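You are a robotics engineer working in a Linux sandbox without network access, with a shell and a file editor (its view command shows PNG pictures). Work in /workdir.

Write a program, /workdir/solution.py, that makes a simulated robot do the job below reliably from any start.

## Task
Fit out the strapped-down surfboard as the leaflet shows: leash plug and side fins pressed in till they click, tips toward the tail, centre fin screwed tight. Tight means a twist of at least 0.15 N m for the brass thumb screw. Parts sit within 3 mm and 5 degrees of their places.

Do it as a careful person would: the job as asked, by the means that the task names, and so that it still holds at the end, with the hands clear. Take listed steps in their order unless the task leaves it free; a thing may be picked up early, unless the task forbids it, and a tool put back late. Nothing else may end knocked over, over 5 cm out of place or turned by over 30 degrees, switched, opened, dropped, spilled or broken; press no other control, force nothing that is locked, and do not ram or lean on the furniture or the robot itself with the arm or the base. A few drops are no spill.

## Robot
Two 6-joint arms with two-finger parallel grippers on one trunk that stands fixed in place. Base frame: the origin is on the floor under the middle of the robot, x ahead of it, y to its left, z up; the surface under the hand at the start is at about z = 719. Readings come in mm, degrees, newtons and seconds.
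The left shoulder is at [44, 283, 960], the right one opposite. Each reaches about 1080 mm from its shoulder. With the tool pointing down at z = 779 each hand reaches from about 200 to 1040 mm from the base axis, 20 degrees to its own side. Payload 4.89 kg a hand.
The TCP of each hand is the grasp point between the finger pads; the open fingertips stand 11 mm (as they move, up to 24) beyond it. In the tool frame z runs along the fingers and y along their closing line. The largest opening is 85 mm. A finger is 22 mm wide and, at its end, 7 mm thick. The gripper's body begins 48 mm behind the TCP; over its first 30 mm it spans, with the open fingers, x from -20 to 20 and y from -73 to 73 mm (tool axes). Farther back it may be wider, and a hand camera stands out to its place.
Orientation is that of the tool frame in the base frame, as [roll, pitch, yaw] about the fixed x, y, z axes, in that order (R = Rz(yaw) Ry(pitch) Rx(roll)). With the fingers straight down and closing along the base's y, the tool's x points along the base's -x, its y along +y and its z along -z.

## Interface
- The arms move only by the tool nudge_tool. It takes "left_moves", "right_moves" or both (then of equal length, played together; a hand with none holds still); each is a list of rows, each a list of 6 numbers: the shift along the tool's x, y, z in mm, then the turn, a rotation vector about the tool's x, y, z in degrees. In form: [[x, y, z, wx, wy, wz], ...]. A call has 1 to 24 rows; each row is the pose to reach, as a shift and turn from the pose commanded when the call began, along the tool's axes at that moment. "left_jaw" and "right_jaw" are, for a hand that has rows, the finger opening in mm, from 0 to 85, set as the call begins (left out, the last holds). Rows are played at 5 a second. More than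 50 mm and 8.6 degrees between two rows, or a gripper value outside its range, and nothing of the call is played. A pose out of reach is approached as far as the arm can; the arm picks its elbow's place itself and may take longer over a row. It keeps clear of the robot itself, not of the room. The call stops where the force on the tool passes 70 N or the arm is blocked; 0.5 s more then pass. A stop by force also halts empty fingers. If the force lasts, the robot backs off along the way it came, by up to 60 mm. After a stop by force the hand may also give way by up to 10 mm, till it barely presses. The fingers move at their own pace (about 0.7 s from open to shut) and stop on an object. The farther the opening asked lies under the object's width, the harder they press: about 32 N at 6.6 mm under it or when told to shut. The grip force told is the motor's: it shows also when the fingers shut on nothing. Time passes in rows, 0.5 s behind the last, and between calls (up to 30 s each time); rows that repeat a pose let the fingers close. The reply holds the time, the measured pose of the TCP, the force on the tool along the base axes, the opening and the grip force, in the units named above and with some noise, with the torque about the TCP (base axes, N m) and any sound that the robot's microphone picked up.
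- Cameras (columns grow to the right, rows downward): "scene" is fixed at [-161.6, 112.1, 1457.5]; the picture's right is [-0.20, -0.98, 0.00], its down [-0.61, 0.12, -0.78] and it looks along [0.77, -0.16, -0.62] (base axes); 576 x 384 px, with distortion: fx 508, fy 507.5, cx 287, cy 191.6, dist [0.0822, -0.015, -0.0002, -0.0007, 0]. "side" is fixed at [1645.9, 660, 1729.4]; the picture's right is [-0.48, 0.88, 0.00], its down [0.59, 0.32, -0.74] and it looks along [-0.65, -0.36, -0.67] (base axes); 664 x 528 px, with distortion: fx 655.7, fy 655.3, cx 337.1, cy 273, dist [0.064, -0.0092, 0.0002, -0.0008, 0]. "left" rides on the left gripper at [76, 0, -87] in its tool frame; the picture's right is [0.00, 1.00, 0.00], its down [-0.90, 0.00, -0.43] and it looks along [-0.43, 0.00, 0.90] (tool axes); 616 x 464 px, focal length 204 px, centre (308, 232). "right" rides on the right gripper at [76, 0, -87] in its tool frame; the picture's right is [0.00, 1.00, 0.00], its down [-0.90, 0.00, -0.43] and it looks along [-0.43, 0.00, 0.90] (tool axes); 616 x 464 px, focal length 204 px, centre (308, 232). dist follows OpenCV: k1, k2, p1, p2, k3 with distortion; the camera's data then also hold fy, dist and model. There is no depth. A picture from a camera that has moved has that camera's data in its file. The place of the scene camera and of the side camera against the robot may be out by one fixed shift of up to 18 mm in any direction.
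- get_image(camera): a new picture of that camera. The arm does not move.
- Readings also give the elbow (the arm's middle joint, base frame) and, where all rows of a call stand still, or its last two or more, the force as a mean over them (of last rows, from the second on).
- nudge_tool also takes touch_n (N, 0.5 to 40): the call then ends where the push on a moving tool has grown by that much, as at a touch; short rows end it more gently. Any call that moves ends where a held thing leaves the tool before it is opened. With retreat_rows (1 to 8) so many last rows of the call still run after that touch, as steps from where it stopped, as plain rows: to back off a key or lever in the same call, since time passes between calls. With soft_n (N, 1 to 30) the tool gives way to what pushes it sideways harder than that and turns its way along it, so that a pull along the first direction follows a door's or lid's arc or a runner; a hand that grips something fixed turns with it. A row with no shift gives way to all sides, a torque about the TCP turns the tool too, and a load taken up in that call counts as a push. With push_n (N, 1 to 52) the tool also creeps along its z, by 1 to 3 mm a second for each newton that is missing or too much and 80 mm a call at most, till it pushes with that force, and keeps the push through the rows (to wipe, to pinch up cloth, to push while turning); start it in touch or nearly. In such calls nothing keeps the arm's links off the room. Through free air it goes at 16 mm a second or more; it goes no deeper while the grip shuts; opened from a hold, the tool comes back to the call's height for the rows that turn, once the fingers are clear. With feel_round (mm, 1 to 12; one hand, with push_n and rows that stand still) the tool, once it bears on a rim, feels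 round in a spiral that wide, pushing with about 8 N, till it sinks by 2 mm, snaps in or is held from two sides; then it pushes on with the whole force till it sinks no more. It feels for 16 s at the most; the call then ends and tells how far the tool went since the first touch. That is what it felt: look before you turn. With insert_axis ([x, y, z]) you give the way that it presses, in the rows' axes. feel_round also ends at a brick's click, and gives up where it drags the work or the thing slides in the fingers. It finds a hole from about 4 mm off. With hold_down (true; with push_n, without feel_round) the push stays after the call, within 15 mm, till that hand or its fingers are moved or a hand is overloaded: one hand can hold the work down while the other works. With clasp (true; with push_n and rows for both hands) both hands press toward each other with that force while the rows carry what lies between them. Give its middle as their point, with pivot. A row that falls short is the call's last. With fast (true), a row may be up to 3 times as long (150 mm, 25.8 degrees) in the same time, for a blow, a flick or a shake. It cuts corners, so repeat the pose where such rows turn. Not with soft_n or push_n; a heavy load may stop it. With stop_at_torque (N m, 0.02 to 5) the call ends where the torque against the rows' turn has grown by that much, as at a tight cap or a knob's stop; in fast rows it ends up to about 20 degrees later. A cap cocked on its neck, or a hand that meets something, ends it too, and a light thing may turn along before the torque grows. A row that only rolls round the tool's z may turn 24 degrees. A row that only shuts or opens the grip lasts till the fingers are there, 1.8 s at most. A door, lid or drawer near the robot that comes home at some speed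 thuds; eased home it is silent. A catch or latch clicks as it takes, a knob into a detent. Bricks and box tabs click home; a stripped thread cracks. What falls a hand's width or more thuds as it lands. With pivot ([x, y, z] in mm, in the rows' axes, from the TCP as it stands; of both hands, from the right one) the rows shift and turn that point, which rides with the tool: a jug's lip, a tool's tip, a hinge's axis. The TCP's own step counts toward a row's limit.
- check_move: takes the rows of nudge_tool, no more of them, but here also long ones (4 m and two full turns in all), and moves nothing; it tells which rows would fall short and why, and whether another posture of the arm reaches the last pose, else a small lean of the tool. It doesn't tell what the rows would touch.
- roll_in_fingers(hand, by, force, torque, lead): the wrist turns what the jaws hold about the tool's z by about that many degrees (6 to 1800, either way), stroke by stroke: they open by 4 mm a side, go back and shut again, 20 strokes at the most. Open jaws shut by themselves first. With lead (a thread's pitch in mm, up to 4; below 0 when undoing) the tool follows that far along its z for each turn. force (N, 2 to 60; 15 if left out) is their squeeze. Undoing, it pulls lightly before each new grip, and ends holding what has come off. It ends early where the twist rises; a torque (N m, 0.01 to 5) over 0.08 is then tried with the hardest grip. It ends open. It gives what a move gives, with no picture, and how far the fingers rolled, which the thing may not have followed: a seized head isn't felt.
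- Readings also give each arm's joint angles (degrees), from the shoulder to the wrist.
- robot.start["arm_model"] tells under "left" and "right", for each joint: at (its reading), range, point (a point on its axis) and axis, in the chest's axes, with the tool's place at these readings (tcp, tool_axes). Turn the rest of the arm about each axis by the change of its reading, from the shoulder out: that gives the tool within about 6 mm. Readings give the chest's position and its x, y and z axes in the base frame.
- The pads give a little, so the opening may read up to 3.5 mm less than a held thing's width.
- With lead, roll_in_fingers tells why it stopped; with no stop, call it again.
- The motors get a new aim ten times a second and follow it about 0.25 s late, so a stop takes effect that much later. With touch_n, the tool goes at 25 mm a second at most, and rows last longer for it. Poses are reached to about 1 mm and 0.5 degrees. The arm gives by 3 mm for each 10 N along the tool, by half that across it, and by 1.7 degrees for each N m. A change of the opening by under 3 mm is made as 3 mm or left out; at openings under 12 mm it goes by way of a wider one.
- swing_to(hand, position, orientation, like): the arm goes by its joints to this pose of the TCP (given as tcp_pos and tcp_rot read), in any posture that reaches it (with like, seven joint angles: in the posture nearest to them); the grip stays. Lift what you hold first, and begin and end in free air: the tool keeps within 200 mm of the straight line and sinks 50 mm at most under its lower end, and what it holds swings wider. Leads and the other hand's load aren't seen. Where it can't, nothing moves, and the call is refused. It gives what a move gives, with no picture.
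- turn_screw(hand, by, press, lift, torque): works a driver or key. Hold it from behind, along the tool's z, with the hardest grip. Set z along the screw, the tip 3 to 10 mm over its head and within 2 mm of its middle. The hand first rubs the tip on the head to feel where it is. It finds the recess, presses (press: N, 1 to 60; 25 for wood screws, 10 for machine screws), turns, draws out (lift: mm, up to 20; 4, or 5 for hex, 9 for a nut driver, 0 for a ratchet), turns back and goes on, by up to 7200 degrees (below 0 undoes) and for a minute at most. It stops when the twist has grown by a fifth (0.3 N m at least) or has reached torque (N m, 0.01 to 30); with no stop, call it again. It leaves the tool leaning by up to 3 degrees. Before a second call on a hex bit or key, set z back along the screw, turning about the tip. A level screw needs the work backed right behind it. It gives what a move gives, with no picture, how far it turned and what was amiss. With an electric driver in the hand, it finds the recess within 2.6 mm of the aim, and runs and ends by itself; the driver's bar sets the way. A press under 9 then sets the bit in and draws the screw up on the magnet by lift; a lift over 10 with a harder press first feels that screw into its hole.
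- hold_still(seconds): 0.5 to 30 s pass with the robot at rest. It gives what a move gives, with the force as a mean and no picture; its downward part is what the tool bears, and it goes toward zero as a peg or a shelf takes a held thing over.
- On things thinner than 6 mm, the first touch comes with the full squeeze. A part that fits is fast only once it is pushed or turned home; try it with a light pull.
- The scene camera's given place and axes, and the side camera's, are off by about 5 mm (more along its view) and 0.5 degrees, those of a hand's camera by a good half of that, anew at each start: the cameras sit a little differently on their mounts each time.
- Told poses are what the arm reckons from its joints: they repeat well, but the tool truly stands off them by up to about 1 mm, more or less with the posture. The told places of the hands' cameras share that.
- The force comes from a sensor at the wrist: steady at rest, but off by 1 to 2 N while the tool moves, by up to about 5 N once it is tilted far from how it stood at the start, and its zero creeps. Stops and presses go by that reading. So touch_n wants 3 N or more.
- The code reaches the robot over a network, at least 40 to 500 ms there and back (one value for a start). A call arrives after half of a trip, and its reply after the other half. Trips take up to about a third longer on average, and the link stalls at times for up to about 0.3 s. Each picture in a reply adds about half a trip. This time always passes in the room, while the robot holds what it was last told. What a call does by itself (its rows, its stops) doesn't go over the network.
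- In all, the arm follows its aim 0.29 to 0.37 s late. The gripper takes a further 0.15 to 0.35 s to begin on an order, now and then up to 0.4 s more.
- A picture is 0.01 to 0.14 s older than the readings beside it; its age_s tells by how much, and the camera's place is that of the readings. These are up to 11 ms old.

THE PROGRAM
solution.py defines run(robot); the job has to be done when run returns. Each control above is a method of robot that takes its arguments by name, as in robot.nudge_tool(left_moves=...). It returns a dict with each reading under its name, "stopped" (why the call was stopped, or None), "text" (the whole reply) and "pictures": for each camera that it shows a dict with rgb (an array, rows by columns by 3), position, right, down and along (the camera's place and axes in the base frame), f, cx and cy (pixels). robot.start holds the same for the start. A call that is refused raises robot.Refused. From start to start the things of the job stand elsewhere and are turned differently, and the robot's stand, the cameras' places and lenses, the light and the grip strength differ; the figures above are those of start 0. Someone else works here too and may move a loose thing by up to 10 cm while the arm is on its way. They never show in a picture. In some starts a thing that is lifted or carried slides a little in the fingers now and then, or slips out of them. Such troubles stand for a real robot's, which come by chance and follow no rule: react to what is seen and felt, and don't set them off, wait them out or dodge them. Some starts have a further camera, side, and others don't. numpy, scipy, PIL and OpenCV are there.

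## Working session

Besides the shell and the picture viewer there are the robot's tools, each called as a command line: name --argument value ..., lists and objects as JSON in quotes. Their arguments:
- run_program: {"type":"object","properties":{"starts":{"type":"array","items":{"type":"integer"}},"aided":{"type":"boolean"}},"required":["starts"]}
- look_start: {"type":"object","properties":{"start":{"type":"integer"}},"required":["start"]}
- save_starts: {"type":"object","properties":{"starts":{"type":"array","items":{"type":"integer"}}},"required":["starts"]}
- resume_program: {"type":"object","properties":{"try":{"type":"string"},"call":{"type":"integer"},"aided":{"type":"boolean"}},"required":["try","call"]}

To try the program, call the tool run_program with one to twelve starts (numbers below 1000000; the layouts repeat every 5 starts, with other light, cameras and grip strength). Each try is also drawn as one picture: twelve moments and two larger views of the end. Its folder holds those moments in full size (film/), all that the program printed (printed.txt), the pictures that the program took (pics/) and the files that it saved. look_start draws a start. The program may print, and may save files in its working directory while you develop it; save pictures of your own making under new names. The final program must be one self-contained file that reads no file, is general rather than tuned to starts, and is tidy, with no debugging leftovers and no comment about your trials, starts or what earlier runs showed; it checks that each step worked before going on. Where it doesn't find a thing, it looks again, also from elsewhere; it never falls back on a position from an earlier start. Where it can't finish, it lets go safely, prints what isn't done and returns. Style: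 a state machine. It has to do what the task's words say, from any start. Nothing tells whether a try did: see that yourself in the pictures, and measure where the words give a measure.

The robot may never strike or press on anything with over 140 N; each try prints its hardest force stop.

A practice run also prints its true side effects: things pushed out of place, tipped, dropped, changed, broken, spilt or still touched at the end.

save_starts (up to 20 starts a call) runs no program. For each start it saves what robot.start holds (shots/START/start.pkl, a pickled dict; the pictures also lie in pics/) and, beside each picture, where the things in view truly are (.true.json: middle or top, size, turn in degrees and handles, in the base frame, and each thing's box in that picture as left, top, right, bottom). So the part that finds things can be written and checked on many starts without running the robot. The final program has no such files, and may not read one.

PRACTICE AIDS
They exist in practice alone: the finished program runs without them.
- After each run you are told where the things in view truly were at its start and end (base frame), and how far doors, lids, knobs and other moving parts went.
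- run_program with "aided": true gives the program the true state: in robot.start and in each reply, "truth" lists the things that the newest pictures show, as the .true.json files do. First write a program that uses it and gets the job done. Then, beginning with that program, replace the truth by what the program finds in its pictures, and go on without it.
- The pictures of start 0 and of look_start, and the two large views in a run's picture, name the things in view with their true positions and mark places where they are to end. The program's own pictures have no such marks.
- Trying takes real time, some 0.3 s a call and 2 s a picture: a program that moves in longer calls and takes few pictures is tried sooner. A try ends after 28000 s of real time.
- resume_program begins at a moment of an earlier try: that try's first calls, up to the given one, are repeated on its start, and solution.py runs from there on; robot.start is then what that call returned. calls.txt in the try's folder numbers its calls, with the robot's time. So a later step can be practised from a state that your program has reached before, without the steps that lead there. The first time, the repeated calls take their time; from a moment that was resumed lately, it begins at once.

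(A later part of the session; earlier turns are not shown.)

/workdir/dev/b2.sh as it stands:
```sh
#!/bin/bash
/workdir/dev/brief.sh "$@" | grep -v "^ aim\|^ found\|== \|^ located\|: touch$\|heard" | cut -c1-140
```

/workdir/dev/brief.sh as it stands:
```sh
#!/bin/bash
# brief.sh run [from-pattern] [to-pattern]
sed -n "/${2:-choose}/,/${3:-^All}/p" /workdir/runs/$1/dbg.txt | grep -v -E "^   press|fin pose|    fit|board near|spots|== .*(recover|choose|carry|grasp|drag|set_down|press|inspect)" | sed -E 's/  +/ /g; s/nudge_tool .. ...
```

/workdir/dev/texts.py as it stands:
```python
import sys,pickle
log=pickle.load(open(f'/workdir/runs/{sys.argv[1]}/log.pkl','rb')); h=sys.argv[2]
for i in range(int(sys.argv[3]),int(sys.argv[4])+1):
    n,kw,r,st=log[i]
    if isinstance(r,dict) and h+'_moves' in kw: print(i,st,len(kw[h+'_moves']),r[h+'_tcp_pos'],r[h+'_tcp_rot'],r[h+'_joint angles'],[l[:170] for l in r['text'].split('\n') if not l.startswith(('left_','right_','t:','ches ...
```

```bash
cd /workdir; dev/b2.sh 039_start101 "INJECT near front" "Not done" | grep -v "^ deep\|^ sits"; grep "==" runs/039_start101/dbg.txt | tail -8 | tr '\n' ' '; grep "aim" runs/039_start101/dbg.txt | tail -3; python3 dev/texts.py 039_start101 right 338 355 | grep "out of"; python3 dev/texts.py 039_start101 left 338 355| grep "out of"
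```

```text
INJECT near front fin [148 -56 79.]
CARRY: injected
Found orange 0.0 0 [215 -105 -94.] E[520 73 712] y-167 t80 f696 T[515 34 738] y-33 t71 f714
Found orange 0.8 204 [246 -95 -69.] E[516 34 737] y-33 t70 f716 T[515 34 738] y-33 t71 f714
near front fin left cost 1508 g900E lean 19 0 to [-376 -166 3.] 
 shut 39 43 [0.32 0.6 2.49] [-0.39 0.04 -0.74 -0.22 -0.15 -0.1 ]
 in hand [-3.35 -1.85 -3.46 0.32 -1.93 -0.38] 0.67
 expect E[750 632 826] y-140 t90 f826 34 T[753 632 826] y-141 t89 f821
Found orange 0.55 80 [-373 -124 -1.] E[815 580 804] y-139 t83 f797 T[815 580 808] y-141 t91 f804
near front fin left cost 994 g340D lean 39 45 to [-376 -166 3.] 
Found orange 0.84 249 [-372 -123 3.] E[816 578 809] y-140 t90 f809 T[816 579 808] y-141 t91 f804
near front fin left cost 933 g300D lean 5 5 to [-376 -166 3.] 
 dragged 7 [1.43 -1.61 5.71] 70
Found orange 0.75 217 [-381 -211 3.] E[745 632 809] y-138 t90 f809 T[746 632 808] y-139 t91 f803
near front fin left cost 250 g30 lean 90 30 to [-300 -135 1.] final
 shut 4.8 40 [-0.54 1.12 0.35] [0.51 0.31 -0.44 -0.1 -0.02 -0 ]
 expect E[765 512 889] y-121 t0.0 f826 4.8 T[767 515 886] y-122 t0 f822
ENTER: the orange touches too early
SHOW: the right arm fell short by 172 mm
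SHOW: the right arm fell short by 166 mm
SKIP near front fin
GIVE_UP: the left arm fell short by 46 mm
FINISH: the left arm fell short by 328 mm
Not done: near front fin, far rear fin, near rear fin
== #338 t=920 carry == #343 t=940 enter == #344 t=942 recover == #345 t=945 show == #348 t=956 recover == #349 t=958 show == #351 t=961 give_up == #353 t=964 finish    aim [1.6 0.7] at [2.63 0.51] 5.5 F [ 0.59 -0.17 -0.36] False
   aim [-1.6 -0.7] at [1.6  0.19] 3.9 F [0.58 0.41 0.34] True
   aim [0. 0.] at [-0.54  0.69] -9.7 F [0.02 0.36 1.83] False
348 show 19 [539.3, 287.4, 1100.1] [164.5, 1.2, 123.0] [48.3, 44.9, 0.0, 38.3, 97.8, 95.2, 104.5] ['right hand out of reach, approached as far as the arm can: row 10 (row 10: the arm would meet the other arm; short by 15.0 mm and 1.0 degrees)']
351 show 14 [539.2, 289.9, 1099.9] [164.5, 1.2, 123.0] [48.4, 45.4, 0.0, 37.4, 97.5, 95.2, 104.6] ['right hand out of reach, approached as far as the arm can: row 2 (row 2: the arm would meet the other arm; short by 11.0 mm and 1.0 degrees)']
353 give_up 6 [764.9, 513.7, 939.5] [-180.0, 30.0, 58.2] [-24.1, 45.9, 0.0, 53.4, 73.8, 73.7, -149.6] ['left hand out of reach, approached as far as the arm can: row 1 (row 1: the arm would meet the other arm; short by 11.0 mm and 0.0 degrees)']
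354 finish 24 [764.7, 513.5, 1067.1] [180.0, 29.9, 58.2] [-24.0, 45.8, 0.0, 34.9, 55.2, 73.7, -149.6] ['left hand out of reach, approached as far as the arm can: row 5 (row 5: the arm would meet the other arm; short by 33.0 mm and 0.0 degrees)']
355 finish 10 [764.7, 513.5, 1066.7] [180.0, 30.0, 58.2] [-24.1, 45.8, 0.0, 34.9, 55.2, 73.7, -149.6] ['left hand out of reach, approached as far as the arm can: row 1 (row 1: the arm would meet the other arm; short by 13.0 mm and 7.0 degrees)']
```

```bash
cd /workdir && cat src/1_base.py src/2_arm.py
```

```text
"""Fits out a strapped-down surfboard in the order of its leaflet.

Leash plug, centre fin, thumb screw, the two orange fins, the two yellow fins.  A state
machine (class Job) takes each part through fetching, carrying, entering, fastening and
inspecting.  Lengths are in mm, angles in degrees, and poses are 4 x 4 matrices.

The frames of the board, the rack and the fins have x toward the tail and z up.
"""
import itertools
from collections import namedtuple
from enum import Enum, auto
from functools import lru_cache

import cv2
import numpy as np
from numpy.linalg import inv, norm
from scipy import ndimage
from scipy.optimize import least_squares
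from scipy.spatial import cKDTree
from scipy.spatial.transform import Rotation


class Trouble(Exception):
    """A step did not work out."""


# ------------------------------------------------------------------------------ geometry

UP = np.array([0.0, 0.0, 1.0])


def pose(x=0.0, y=0.0, z=0.0, rx=0.0, ry=0.0, rz=0.0):
    """The pose with this shift and this rotation vector."""
    matrix = np.eye(4)
    matrix[:3, :3] = Rotation.from_rotvec([rx, ry, rz], degrees=True).as_matrix()
    matrix[:3, 3] = x, y, z
    return matrix


def six(matrix):
    """The shift and the rotation vector of a pose."""
    return np.r_[matrix[:3, 3], Rotation.from_matrix(matrix[:3, :3]).as_rotvec(degrees=True)]


def apply(matrix, points):
    return np.asarray(points, float) @ matrix[:3, :3].T + matrix[:3, 3]


def raised(matrix, height):
    return pose(z=height) @ matrix


def placed(matrix, point):
    """The same orientation at another point."""
    return pose(*(point - matrix[:3, 3])) @ matrix


def between(first, second, share):
    return first @ pose(*(six(inv(first) @ second) * share))


def gap(first, second):
    """The distance and the angle from one pose to another."""
    change = six(inv(first) @ second)
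    return norm(change[:3]), norm(change[3:])


def unit(vectors):
    return vectors / (norm(vectors, axis=-1, keepdims=True) + 1e-12)


def heading(vector):
    return np.degrees(np.arctan2(vector[1], vector[0]))


def tilt(matrix):
    return np.degrees(np.arccos(np.clip(matrix[2, 2], -1, 1)))


def wrap(angle, period=360.0):
    return (angle + period / 2) % period - period / 2


DOWN = pose(ry=180)


# -------------------------------------------------------------------------------- shapes
# An outline is an array (n, 3, 3): for each sample its point, tangent and outward direction.

def line_edges(start, end, outward, spacing):
    start, end = np.array(start, float), np.array(end, float)
    count = max(1, round(norm(end - start) / spacing))
    return np.array([(start + (end - start) * (i + 0.5) / count, unit(end - start), outward)
                     for i in range(count)])


def ring_edges(centre, radius, count):
    angles = (np.arange(count) + 0.5) * 2 * np.pi / count
    outward = np.c_[np.cos(angles), np.sin(angles), np.zeros(count)]
    return np.stack([outward * radius + centre, np.cross(UP, outward), outward], axis=1)


def box_edges(x, y, length, width, corner):
    """The straight sides of a level rectangle with rounded corners."""
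    a, b = length / 2, width / 2
    sides = []
    for s in (1, -1):
        sides.append(line_edges((x - a + corner, y + s * b, 0), (x + a - corner, y + s * b, 0), (0, s, 0), 5))
        sides.append(line_edges((x + s * a, y - b + corner, 0), (x + s * a, y + b - corner, 0), (s, 0, 0), 1.5))
    return np.vstack(sides)


def profile_edges(corners, spacing):
    """A line through (x, z) corners that runs clockwise round a fin seen from -y."""
    return np.vstack([line_edges((a[0], 0, a[1]), (b[0], 0, b[1]),
                                 unit(np.array([a[1] - b[1], 0, b[0] - a[0]])), spacing)
                      for a, b in zip(corners, corners[1:])])


def silhouette(profile, thickness, eye):
    """The samples of a plate's profile that are not seen edge on, each on the face that bounds the plate."""
    outline = profile[np.abs(unit(eye - profile[:, 0])[:, 1]) > 0.28]
    facing = np.sum((eye - outline[:, 0]) * outline[:, 2], axis=1)
    outline[:, 0, 1] = -np.sign(facing * eye[1]) * thickness / 2
    return outline


# The hue of a paint, how far it may stray, and the saturation under which a pixel is too dull for it.
Paint = namedtuple("Paint", "hue width dull")


class Fin:
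    """A fin; its origin is the middle of the blade's foot, with the tab below it.

    Of all parts: the foot lies `depth` under the origin and has surely entered its mouth once it
    is `entry` deep; the origin is `standing` over the board when stood in, and `seated` when home.
    """

    depth, entry, standing, seated = 15.0, 6.0, 1.2, 0.5

    def __init__(self, name, paint, scale, half_tab, thickness, tongue=()):
        self.name, self.paint, self.half_tab, self.thickness = name, paint, half_tab, thickness
        self.chord, self.chord_width = pose(18 * scale[0], 0, 62 * scale[1], ry=20), 63 * scale[0]
        self.tip_chord, self.tip_width = pose(42.9 * scale[0], 0, 90.2 * scale[1], ry=43), 38 * scale[0]
        blade = BLADE * scale
        self.height = blade[:, 1].max()
        tab = [(half_tab, -3), (half_tab, -self.depth), (-half_tab, -self.depth), *(tongue or [(-half_tab, -3)])]
        self.blade_edges, self.tab_edges = profile_edges(blade, 5), profile_edges(tab, 3)
        self.corners = np.insert(np.vstack([blade, tab]), 1, 0, axis=1)
        self.core = self.height * np.array([(x, 0, z) for x, z in (
            (-0.3, 0.12), (-0.15, 0.35), (0.0, 0.55), (0.2, 0.7), (0.4, 0.82), (0.55, 0.91), (0.22, 0.45))])
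        self.middle = self.height * np.array([0.08, 0, 0.4])
        self.balance = self.height * np.array([0.06, 0, 0.23])
        self.crown = self.blade_edges[:, 0]
        rim = np.vstack([self.blade_edges, self.tab_edges[::2]])
        self.inside = np.vstack([self.core, rim[::3, 0] - 4 * rim[::3, 2]])
        self.hull = np.vstack([self.middle + (rim[::skip, 0] - self.middle) * share
                               for skip, share in ((1, 1), (2, 0.75), (3, 0.5), (6, 0.25))])

    def outline(self, eye):
        return np.vstack([silhouette(self.blade_edges, 3.0, eye), silhouette(self.tab_edges, self.thickness, eye)])

    def flattened(self, where, floor):
        """The pose nearest to this one in which the fin lies flat on a floor of this height."""
        normal = UP * np.copysign(1, where[2, 1])
        along = unit(np.cross(normal, where[:3, 2]) + where[:3, 0] * (1, 1, 0))
        return pose(*where[:2, 3], floor + self.thickness / 2, rz=heading(along)) @ pose(rx=90 * normal[2])


class Round:
    """The plug or the screw; its origin is the middle of its top face, which shows a sharp ring.

    drums: radius, top and bottom of the head and of what lies below it.
    rests: for each way that it can lie, its tilt and the height of the head's middle.
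    """

    def __init__(self, name, paint, ring, drums, rests, entry, standing, seated):
        self.name, self.paint, self.drums, self.rests = name, paint, drums, rests
        self.depth, self.entry, self.standing, self.seated = -drums[-1][2], entry, standing, seated
        self.radius, self.head = drums[0][0], -drums[0][2]
        self.ring = ring_edges((0, 0, 0), ring, 40)
        self.core = ring_edges((0, 0, 0), 10.3, 9)[:, 0]
        self.middle = self.balance = -UP * self.head / 2
        self.crown = np.vstack([ring_edges((0, 0, z), self.radius, 12)[:, 0] for z in drums[0][1:]])
        self.hull = np.vstack([self.crown, -UP * self.depth])

    def outline(self, eye):
        """The drums' sides and the bounding half of each rim, but for what the head hides."""
        pieces = []
        across = unit(np.cross(UP, eye))
        for radius, top, bottom in self.drums:
            for z, end in ((top, 1), (bottom, -1)):
                rim = ring_edges((0, 0, z), radius, round(2 * radius))
                facing = np.sum(unit(eye - rim[:, 0]) * rim[:, 2], axis=1)
                pieces.append(rim[facing < 0 if end * (eye[2] - z) > 0 else facing > 0.2])
            if abs(unit(eye)[2]) < 0.75:
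                pieces += [line_edges(out * radius + UP * top, out * radius + UP * bottom, out, 2.5)
                           for out in (across, -across)]
        outline = np.vstack(pieces)
        rays = outline[:, :1] + unit(eye - outline[:, :1]) * np.arange(2, 40, 2)[:, None]
        in_head = (norm(rays[..., :2], axis=2) < self.radius - 0.5) & (rays[..., 2] < -2) & (rays[..., 2] > -self.head)
        return outline[~in_head.any(axis=1)]


BLADE = np.array([(-54.8, 0), (-45.1, 18.4), (-33.7, 38.3), (-19.9, 57.8), (-7.8, 71.3), (9.7, 86.4), (23.8, 95.3),
                  (40.9, 103.4), (56.5, 108.5), (69, 112.4), (75.8, 110.5), (77.3, 105.2), (70.9, 97.6), (61, 87.5),
                  (53, 77.7), (45.2, 63.1), (42.5, 47.9), (42.6, 33.4), (47.5, 14.4), (57.1, 0)])
ORANGE = Fin("orange side fin", Paint(17, 8, 0.45), (1, 1), 44, 6.6)
YELLOW = Fin("yellow side fin", Paint(43, 7, 0.5), (0.795, 0.811), 35, 6.6)
TEAL = Fin("teal centre fin", Paint(190, 22, 0.2), (1.073, 1.2), 50, 8.8, [(-50, -8), (-100, -8), (-100, -2)])
PLUG = Round("leash plug", Paint(2, 10, 0.3), 8.9, drums=[(11.9, -1.5, -18)],
             rests=[(0, 9), (180, 9), (90, 11.9)], entry=2.8, standing=14.0, seated=2.5)
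SCREW = Round("thumb screw", Paint(39, 10, 0.35), 10.8, drums=[(11.9, -1.5, -12), (5.5, -12, -19), (2, -19, -31)],
              rests=[(0, 13), (180, 6), (90, 11.9), (62, 13.3)], entry=4.0, standing=23.0, seated=18.2)
COCKED = [(lean, 7) for lean in (25, 50, 72, 115, 145)]

# The centre fin's tab runs on ahead of its blade as a tongue with the screw's hole.
TONGUE_EDGES = np.vstack([line_edges((-98, s * 4.4, -2), (-60, s * 4.4, -2), (0, s, 0), 3) for s in (1, -1)]
                         + [line_edges((-100, -3, -2), (-100, 3, -2), (-1, 0, 0), 1),
                            ring_edges((-88, 0, -2), 2.3, 12) * [[1], [1], [-1]]])

# The board's origin is the middle of the plug's cup.  Flanges: x, y, length, width.
FLANGES = np.array([(0, 0, 35.8, 35.8), (-138.1, 0, 173.2, 31.5),
                    (-150, 110, 93.5, 29), (-150, -110, 93.5, 29),
                    (-300, 135, 111.4, 29), (-300, -135, 111.4, 29)])
BOARD_EDGES = np.vstack([ring_edges((0, 0, 0), FLANGES[0, 2] / 2, 32)]
                        + [box_edges(*flange, 9) for flange in FLANGES[1:]])
BOARD_PLAN = ((-1030, -800, -500, -320, -200, -110, -50, 10, 35), (60, 200, 218, 205, 185, 163, 141, 110, 85))
BOARD_THICKNESS = 55.0
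BOARD_OVER_TABLE = 90.7
STRAP_ANCHOR = 233.0    # the straps are bolted to the table's edge, this far beside the board's middle

# The rack's origin is the foot of the blade in its middle slot.
RACK_SLOTS = (-106, -53, 0, 53, 106)
RACK_BOLTS = [(x, y, -1) for x in (-60.2, 60.2) for y in (-118.5, 118.5)]
RACK_SCREW = (-97, -102, 18)
RACK_PLAN = ((-110, 70), (-127, 127))
RACK_OVER_TABLE = 19.0


# ---------------------------------------------------------------------------------- arms

Posture = namedtuple("Posture", "slack roll ease balls")
CAMERA = np.array([76.0, 0.0, -87.0])


def fingertip(opening):
    """How far the fingertips stand beyond the TCP; the fingers swing on 57 mm links."""
    return np.sqrt(57.15 ** 2 - (opening / 2 - 5.5) ** 2) - 32.9


@lru_cache
def hand_balls(opening):
    """Balls (x, y, z, radius) in the tool frame that cover the hand, but for its very tips."""
    y, z = opening / 2, fingertip(opening)
    knuckle = 54 + opening / 10
    finger = [(y + 7, z - 22, 11), (y + 14, z - 42, 15), ((y + 22 + knuckle) / 2, -46, 15), (knuckle, -68, 15)]
    balls = [(0, s * out, back, radius) for s in (1, -1) for out, back, radius in finger]
    balls += [(x, s * (y + 4), z - back, 4) for x in (-7, 7) for s in (1, -1) for back in (7, 15)]
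    balls += [(0, s * 18, -68, 20) for s in (1, -1)] + [(77, s * 22, -98, 18) for s in (1, 0, -1)]
    return np.array(balls + [(0, 0, -110, 42), (-42, 0, -98, 22), (0, 0, -155, 45), (0, 0, -200, 45)])


def hand_blocks(opening):
    """Convex blocks in the tool frame that cover what the hand hides from its own camera."""
    y, z = opening / 2, fingertip(opening)
    pad = [(11, y, z), (11, y + 8, z), (11, y + 15, z - 12), (11, y, z - 40), (11, y + 17, z - 40)]
    links = [(20, y - 1, z - 38), (20, y + 30, z - 42), (20, 5, -75), (20, 75, -75)]
    blocks = [[(sx * a, sy * b, c) for a, b, c in block for sx in (1, -1)]
              for block in (pad, links) for sy in (1, -1)]
    return blocks + [[(a, sy * 40, c) for a, c in ((-30, -45), (20, -48), (38, -82)) for sy in (1, -1)]]


def rows_through(stations, step):
    """Poses `step` mm apart on straight lines from the first station through the others."""
    rows = []
    for start, end in zip(stations, stations[1:]):
        distance, angle = gap(start, end)
        count = int(np.ceil(max(distance / step, angle / min(7.0, step), 1)))
        rows += [between(start, end, (i + 1) / count) for i in range(count)]
    return rows


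class Link:
    """The line to the robot; it keeps the newest readings and all that was heard."""

    def __init__(self, robot):
        self.robot = robot
        self.readings = robot.start
        self.sounds = []

    def call(self, control, **arguments):
        try:
            reply = getattr(self.robot, control)(**arguments)
        except self.robot.Refused as refusal:
            raise Trouble(f"{control} was refused: {refusal}") from refusal
        self.sounds += [line for line in reply["text"].splitlines() if line.startswith("heard")]
        if "left_tcp_pos" in reply:
            self.readings = reply
        return reply

    def clicks(self):
        return sum("snap" in sound or "click" in sound for sound in self.sounds)


class Arm:
    """One arm with its hand and camera.

    Rows count from the commanded pose, which is never told, and sticking joints leave the
    hand a little off it.  So `aim` follows that pose with a Kalman filter.
    """

    def __init__(self, link, name):
        self.link, self.name = link, name
        self.side = 1 if name == "left" else -1
        self.mount = np.eye(4)
        self.bias = np.zeros(3)
        self.gains = np.ones(3)
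        self.calibrated = False
        self.zero = np.zeros(3)
        self.reset_aim()
        model = link.robot.start["arm_model"][name]
        joints = np.array(model["point"]) + link.readings["chest position"]
        across = np.array(model["axis"][1])
        self.base = joints[0]
        self.upper, self.fore = (norm(np.cross(joints[i + 1] - joints[i], across)) for i in (2, 3))
        self.offset = abs((joints[5] - joints[0]) @ across)
        self.neck, self.length = np.abs(np.array(model["axis"][5:]) @ np.subtract(model["tcp"], model["point"][5]))

    def read(self, what):
        return self.link.readings[f"{self.name}_{what}"]

    @property
    def tool(self):
        turn = Rotation.from_euler("xyz", self.read("tcp_rot"), degrees=True)
        return pose(*self.read("tcp_pos") - self.bias, *turn.as_rotvec(degrees=True))

    @property
    def opening(self):
        return self.read("grip_width")

    @property
    def balls(self):
        return self.posture(self.aim, self.opening).balls

    @property
    def force(self):
        return np.array(self.link.readings.get(f"{self.name}_mean force", self.read("wrist_force"))) - self.zero

    def tare(self):
        self.zero = self.zero + self.force

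    def reset_aim(self):
        self.aim = self.tool
        self.doubt = np.diag([0.5] * 3 + [0.25] * 3) ** 2

    def posture(self, tool, opening=30):
        """For a pose of the tool: the reach left over, the last joint's angle, the ease (0 where the
        arm is cramped, at a limit or at a singularity, 1 well clear of that), and balls round the arm."""
        wrist = tool[:3, 3] - self.length * tool[:3, 2]
        out = wrist - self.base
        swing = np.arctan2(out[1], out[0]) + self.side * np.arcsin(min(1, self.offset / norm(out[:2])))
        ahead = np.array([np.cos(swing), np.sin(swing), 0])
        across = np.array([-ahead[1], ahead[0], 0])
        neck = unit(np.cross(tool[:3, 2], across))
        bend = wrist - self.neck * neck
        end = bend + self.side * self.offset * across
        span = norm(end - self.base)
        cosine = (self.upper ** 2 + span ** 2 - self.fore ** 2) / (2 * self.upper * span)
        rise = np.arcsin((end - self.base)[2] / span) + np.arccos(np.clip(cosine, -1, 1))
        elbow = self.base + self.upper * (np.cos(rise) * ahead + np.sin(rise) * UP)
        links = [wrist, wrist - 20 * tool[:3, 2], (wrist + bend) / 2, bend, bend - 20 * neck, (bend + end) / 2]
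        links += [end + (elbow - end) * share for share in np.linspace(0, 1, 9)]
        hand = hand_balls(opening)
        balls = np.vstack([np.c_[apply(tool, hand[:, :3]), hand[:, 3]], np.c_[links, np.full(len(links), 52)]])
        roll = np.degrees(np.arctan2(neck @ tool[:3, 1], -neck @ tool[:3, 0]))
        pitch = 90 + heading((neck @ ahead, neck[2])) - heading(((end - elbow) @ ahead, (end - elbow)[2]))
        off_trunk = min(min(x - (215 if z < self.base[2] - 75 else 130), np.hypot(x - self.base[0], y + self.base[1]) - 230)
                        for x, y, z in (wrist, bend))
        ease = min((172 - abs(roll)) / 10, (270 - pitch) / 6, (0.93 - abs(tool[:3, 2] @ across)) / 0.08,
                   ((end - self.base) @ ahead - 120) / 30, (span - 240) / 25, off_trunk / 15)
        return Posture(self.upper + self.fore - span, roll, ease, balls)

    def reaches(self, tool, slack, ease=1):
        posture = self.posture(tool)
        return posture.ease >= ease and posture.slack >= slack

    def within_reach(self, tool, slack=6):
        """The pose itself, or else drawn in toward the shoulder."""
        inward = unit((self.base - tool[:3, 3]) * (1, 1, 0))
        for _ in range(4):
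            tool = pose(*inward * max(0, slack - self.posture(tool).slack)) @ tool
        return tool

    def rolled(self, tool, roll):
        """The tool turned about its own axis, so that the last joint stands at this angle."""
        return tool @ pose(rz=wrap(roll - self.posture(tool).roll))

    def upright(self, point, roll=0.0):
        return self.rolled(placed(DOWN, point), roll)

    def sweep(self, start, end):
        """Stations up to the end pose that turn the wrist the way that its limits allow."""
        rolls = [self.posture(tool).roll for tool in (start, end)]
        count = int(max(gap(start, end)[1] / 40, abs(rolls[1] - rolls[0]) / 90))
        stations = []
        for share in np.linspace(0, 1, count + 2)[1:-1]:
            mixed = start + (end - start) * share
            along = unit(mixed[:3, 2])
            lean = unit(np.cross(-UP, along)) * np.degrees(np.arccos(np.clip(-along[2], -1, 1)))
            stations.append(self.rolled(pose(*mixed[:3, 3], *lean) @ DOWN, np.interp(share, (0, 1), rolls)))
        return stations + [end]

    def move(self, *stations, step=40.0, jaw=None, touch=None, rest=2):
        """Goes straight through the stations, `step` mm a row.  False if the robot stopped short."""
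        path = rows_through((self.aim,) + stations, step)
        path += [path[-1] if path else self.aim] * rest
        for first in range(0, len(path), 24):
            batch = path[first:first + 24]
            order = {f"{self.name}_moves": [six(inv(self.aim) @ row).tolist() for row in batch]}
            if jaw is not None and first == 0:
                order[f"{self.name}_jaw"] = min(jaw, 85)
            if touch:
                order["touch_n"] = touch
            stopped = self.link.call("nudge_tool", **order)["stopped"]
            if stopped:
                if "row's line" in stopped:
                    self._follow(min(rows_through([self.aim] + batch, 0.2), key=lambda row: gap(row, self.tool)[0]))
                    self.doubt[:3, :3] += 0.25 ** 2 * np.eye(3)
                else:
                    self.reset_aim()
                if "left the tool" in stopped:
                    raise Trouble(f"the part slipped out of the {self.name} hand")
                return False
            self._follow(batch[-1])
        return True

    def _follow(self, aim):
        carry = np.eye(6)
        carry[:3, 3:] = np.radians(np.cross(np.eye(3), aim[:3, 3] - self.aim[:3, 3])).T
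        self.doubt = carry @ self.doubt @ carry.T + np.diag([0.03] * 3 + [0.003] * 3) ** 2
        self.aim = aim

    def glide(self, *stations, **options):
        """A move that has to end in free air."""
        if not self.move(*stations, **options):
            raise Trouble(f"the {self.name} arm stopped: {self.link.readings['stopped']}")
        self.settle()
        self.tare()

    def settle(self):
        """Corrects the aim by a reading taken in free air."""
        tool = self.tool
        error = np.r_[tool[:3, 3] - self.aim[:3, 3], six(tool @ inv(self.aim))[3:]]
        if norm(error[:3]) > 7 + 4 * np.sqrt(np.trace(self.doubt[:3, :3])):
            self.reset_aim()
            raise Trouble(f"the {self.name} arm fell short by {norm(error[:3]):.0f} mm")
        gain = self.doubt @ inv(self.doubt + np.diag([0.4] * 3 + [0.2] * 3) ** 2)
        change = gain @ error
        self.doubt = self.doubt - gain @ self.doubt
        self.aim = placed(pose(0, 0, 0, *change[3:]) @ self.aim, self.aim[:3, 3] + change[:3])

    def set_jaw(self, opening):
        self.move(jaw=opening, rest=7)

    def look(self):
        return View(self.link.call("get_image", camera=self.name)["pictures"][self.name], self)
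```

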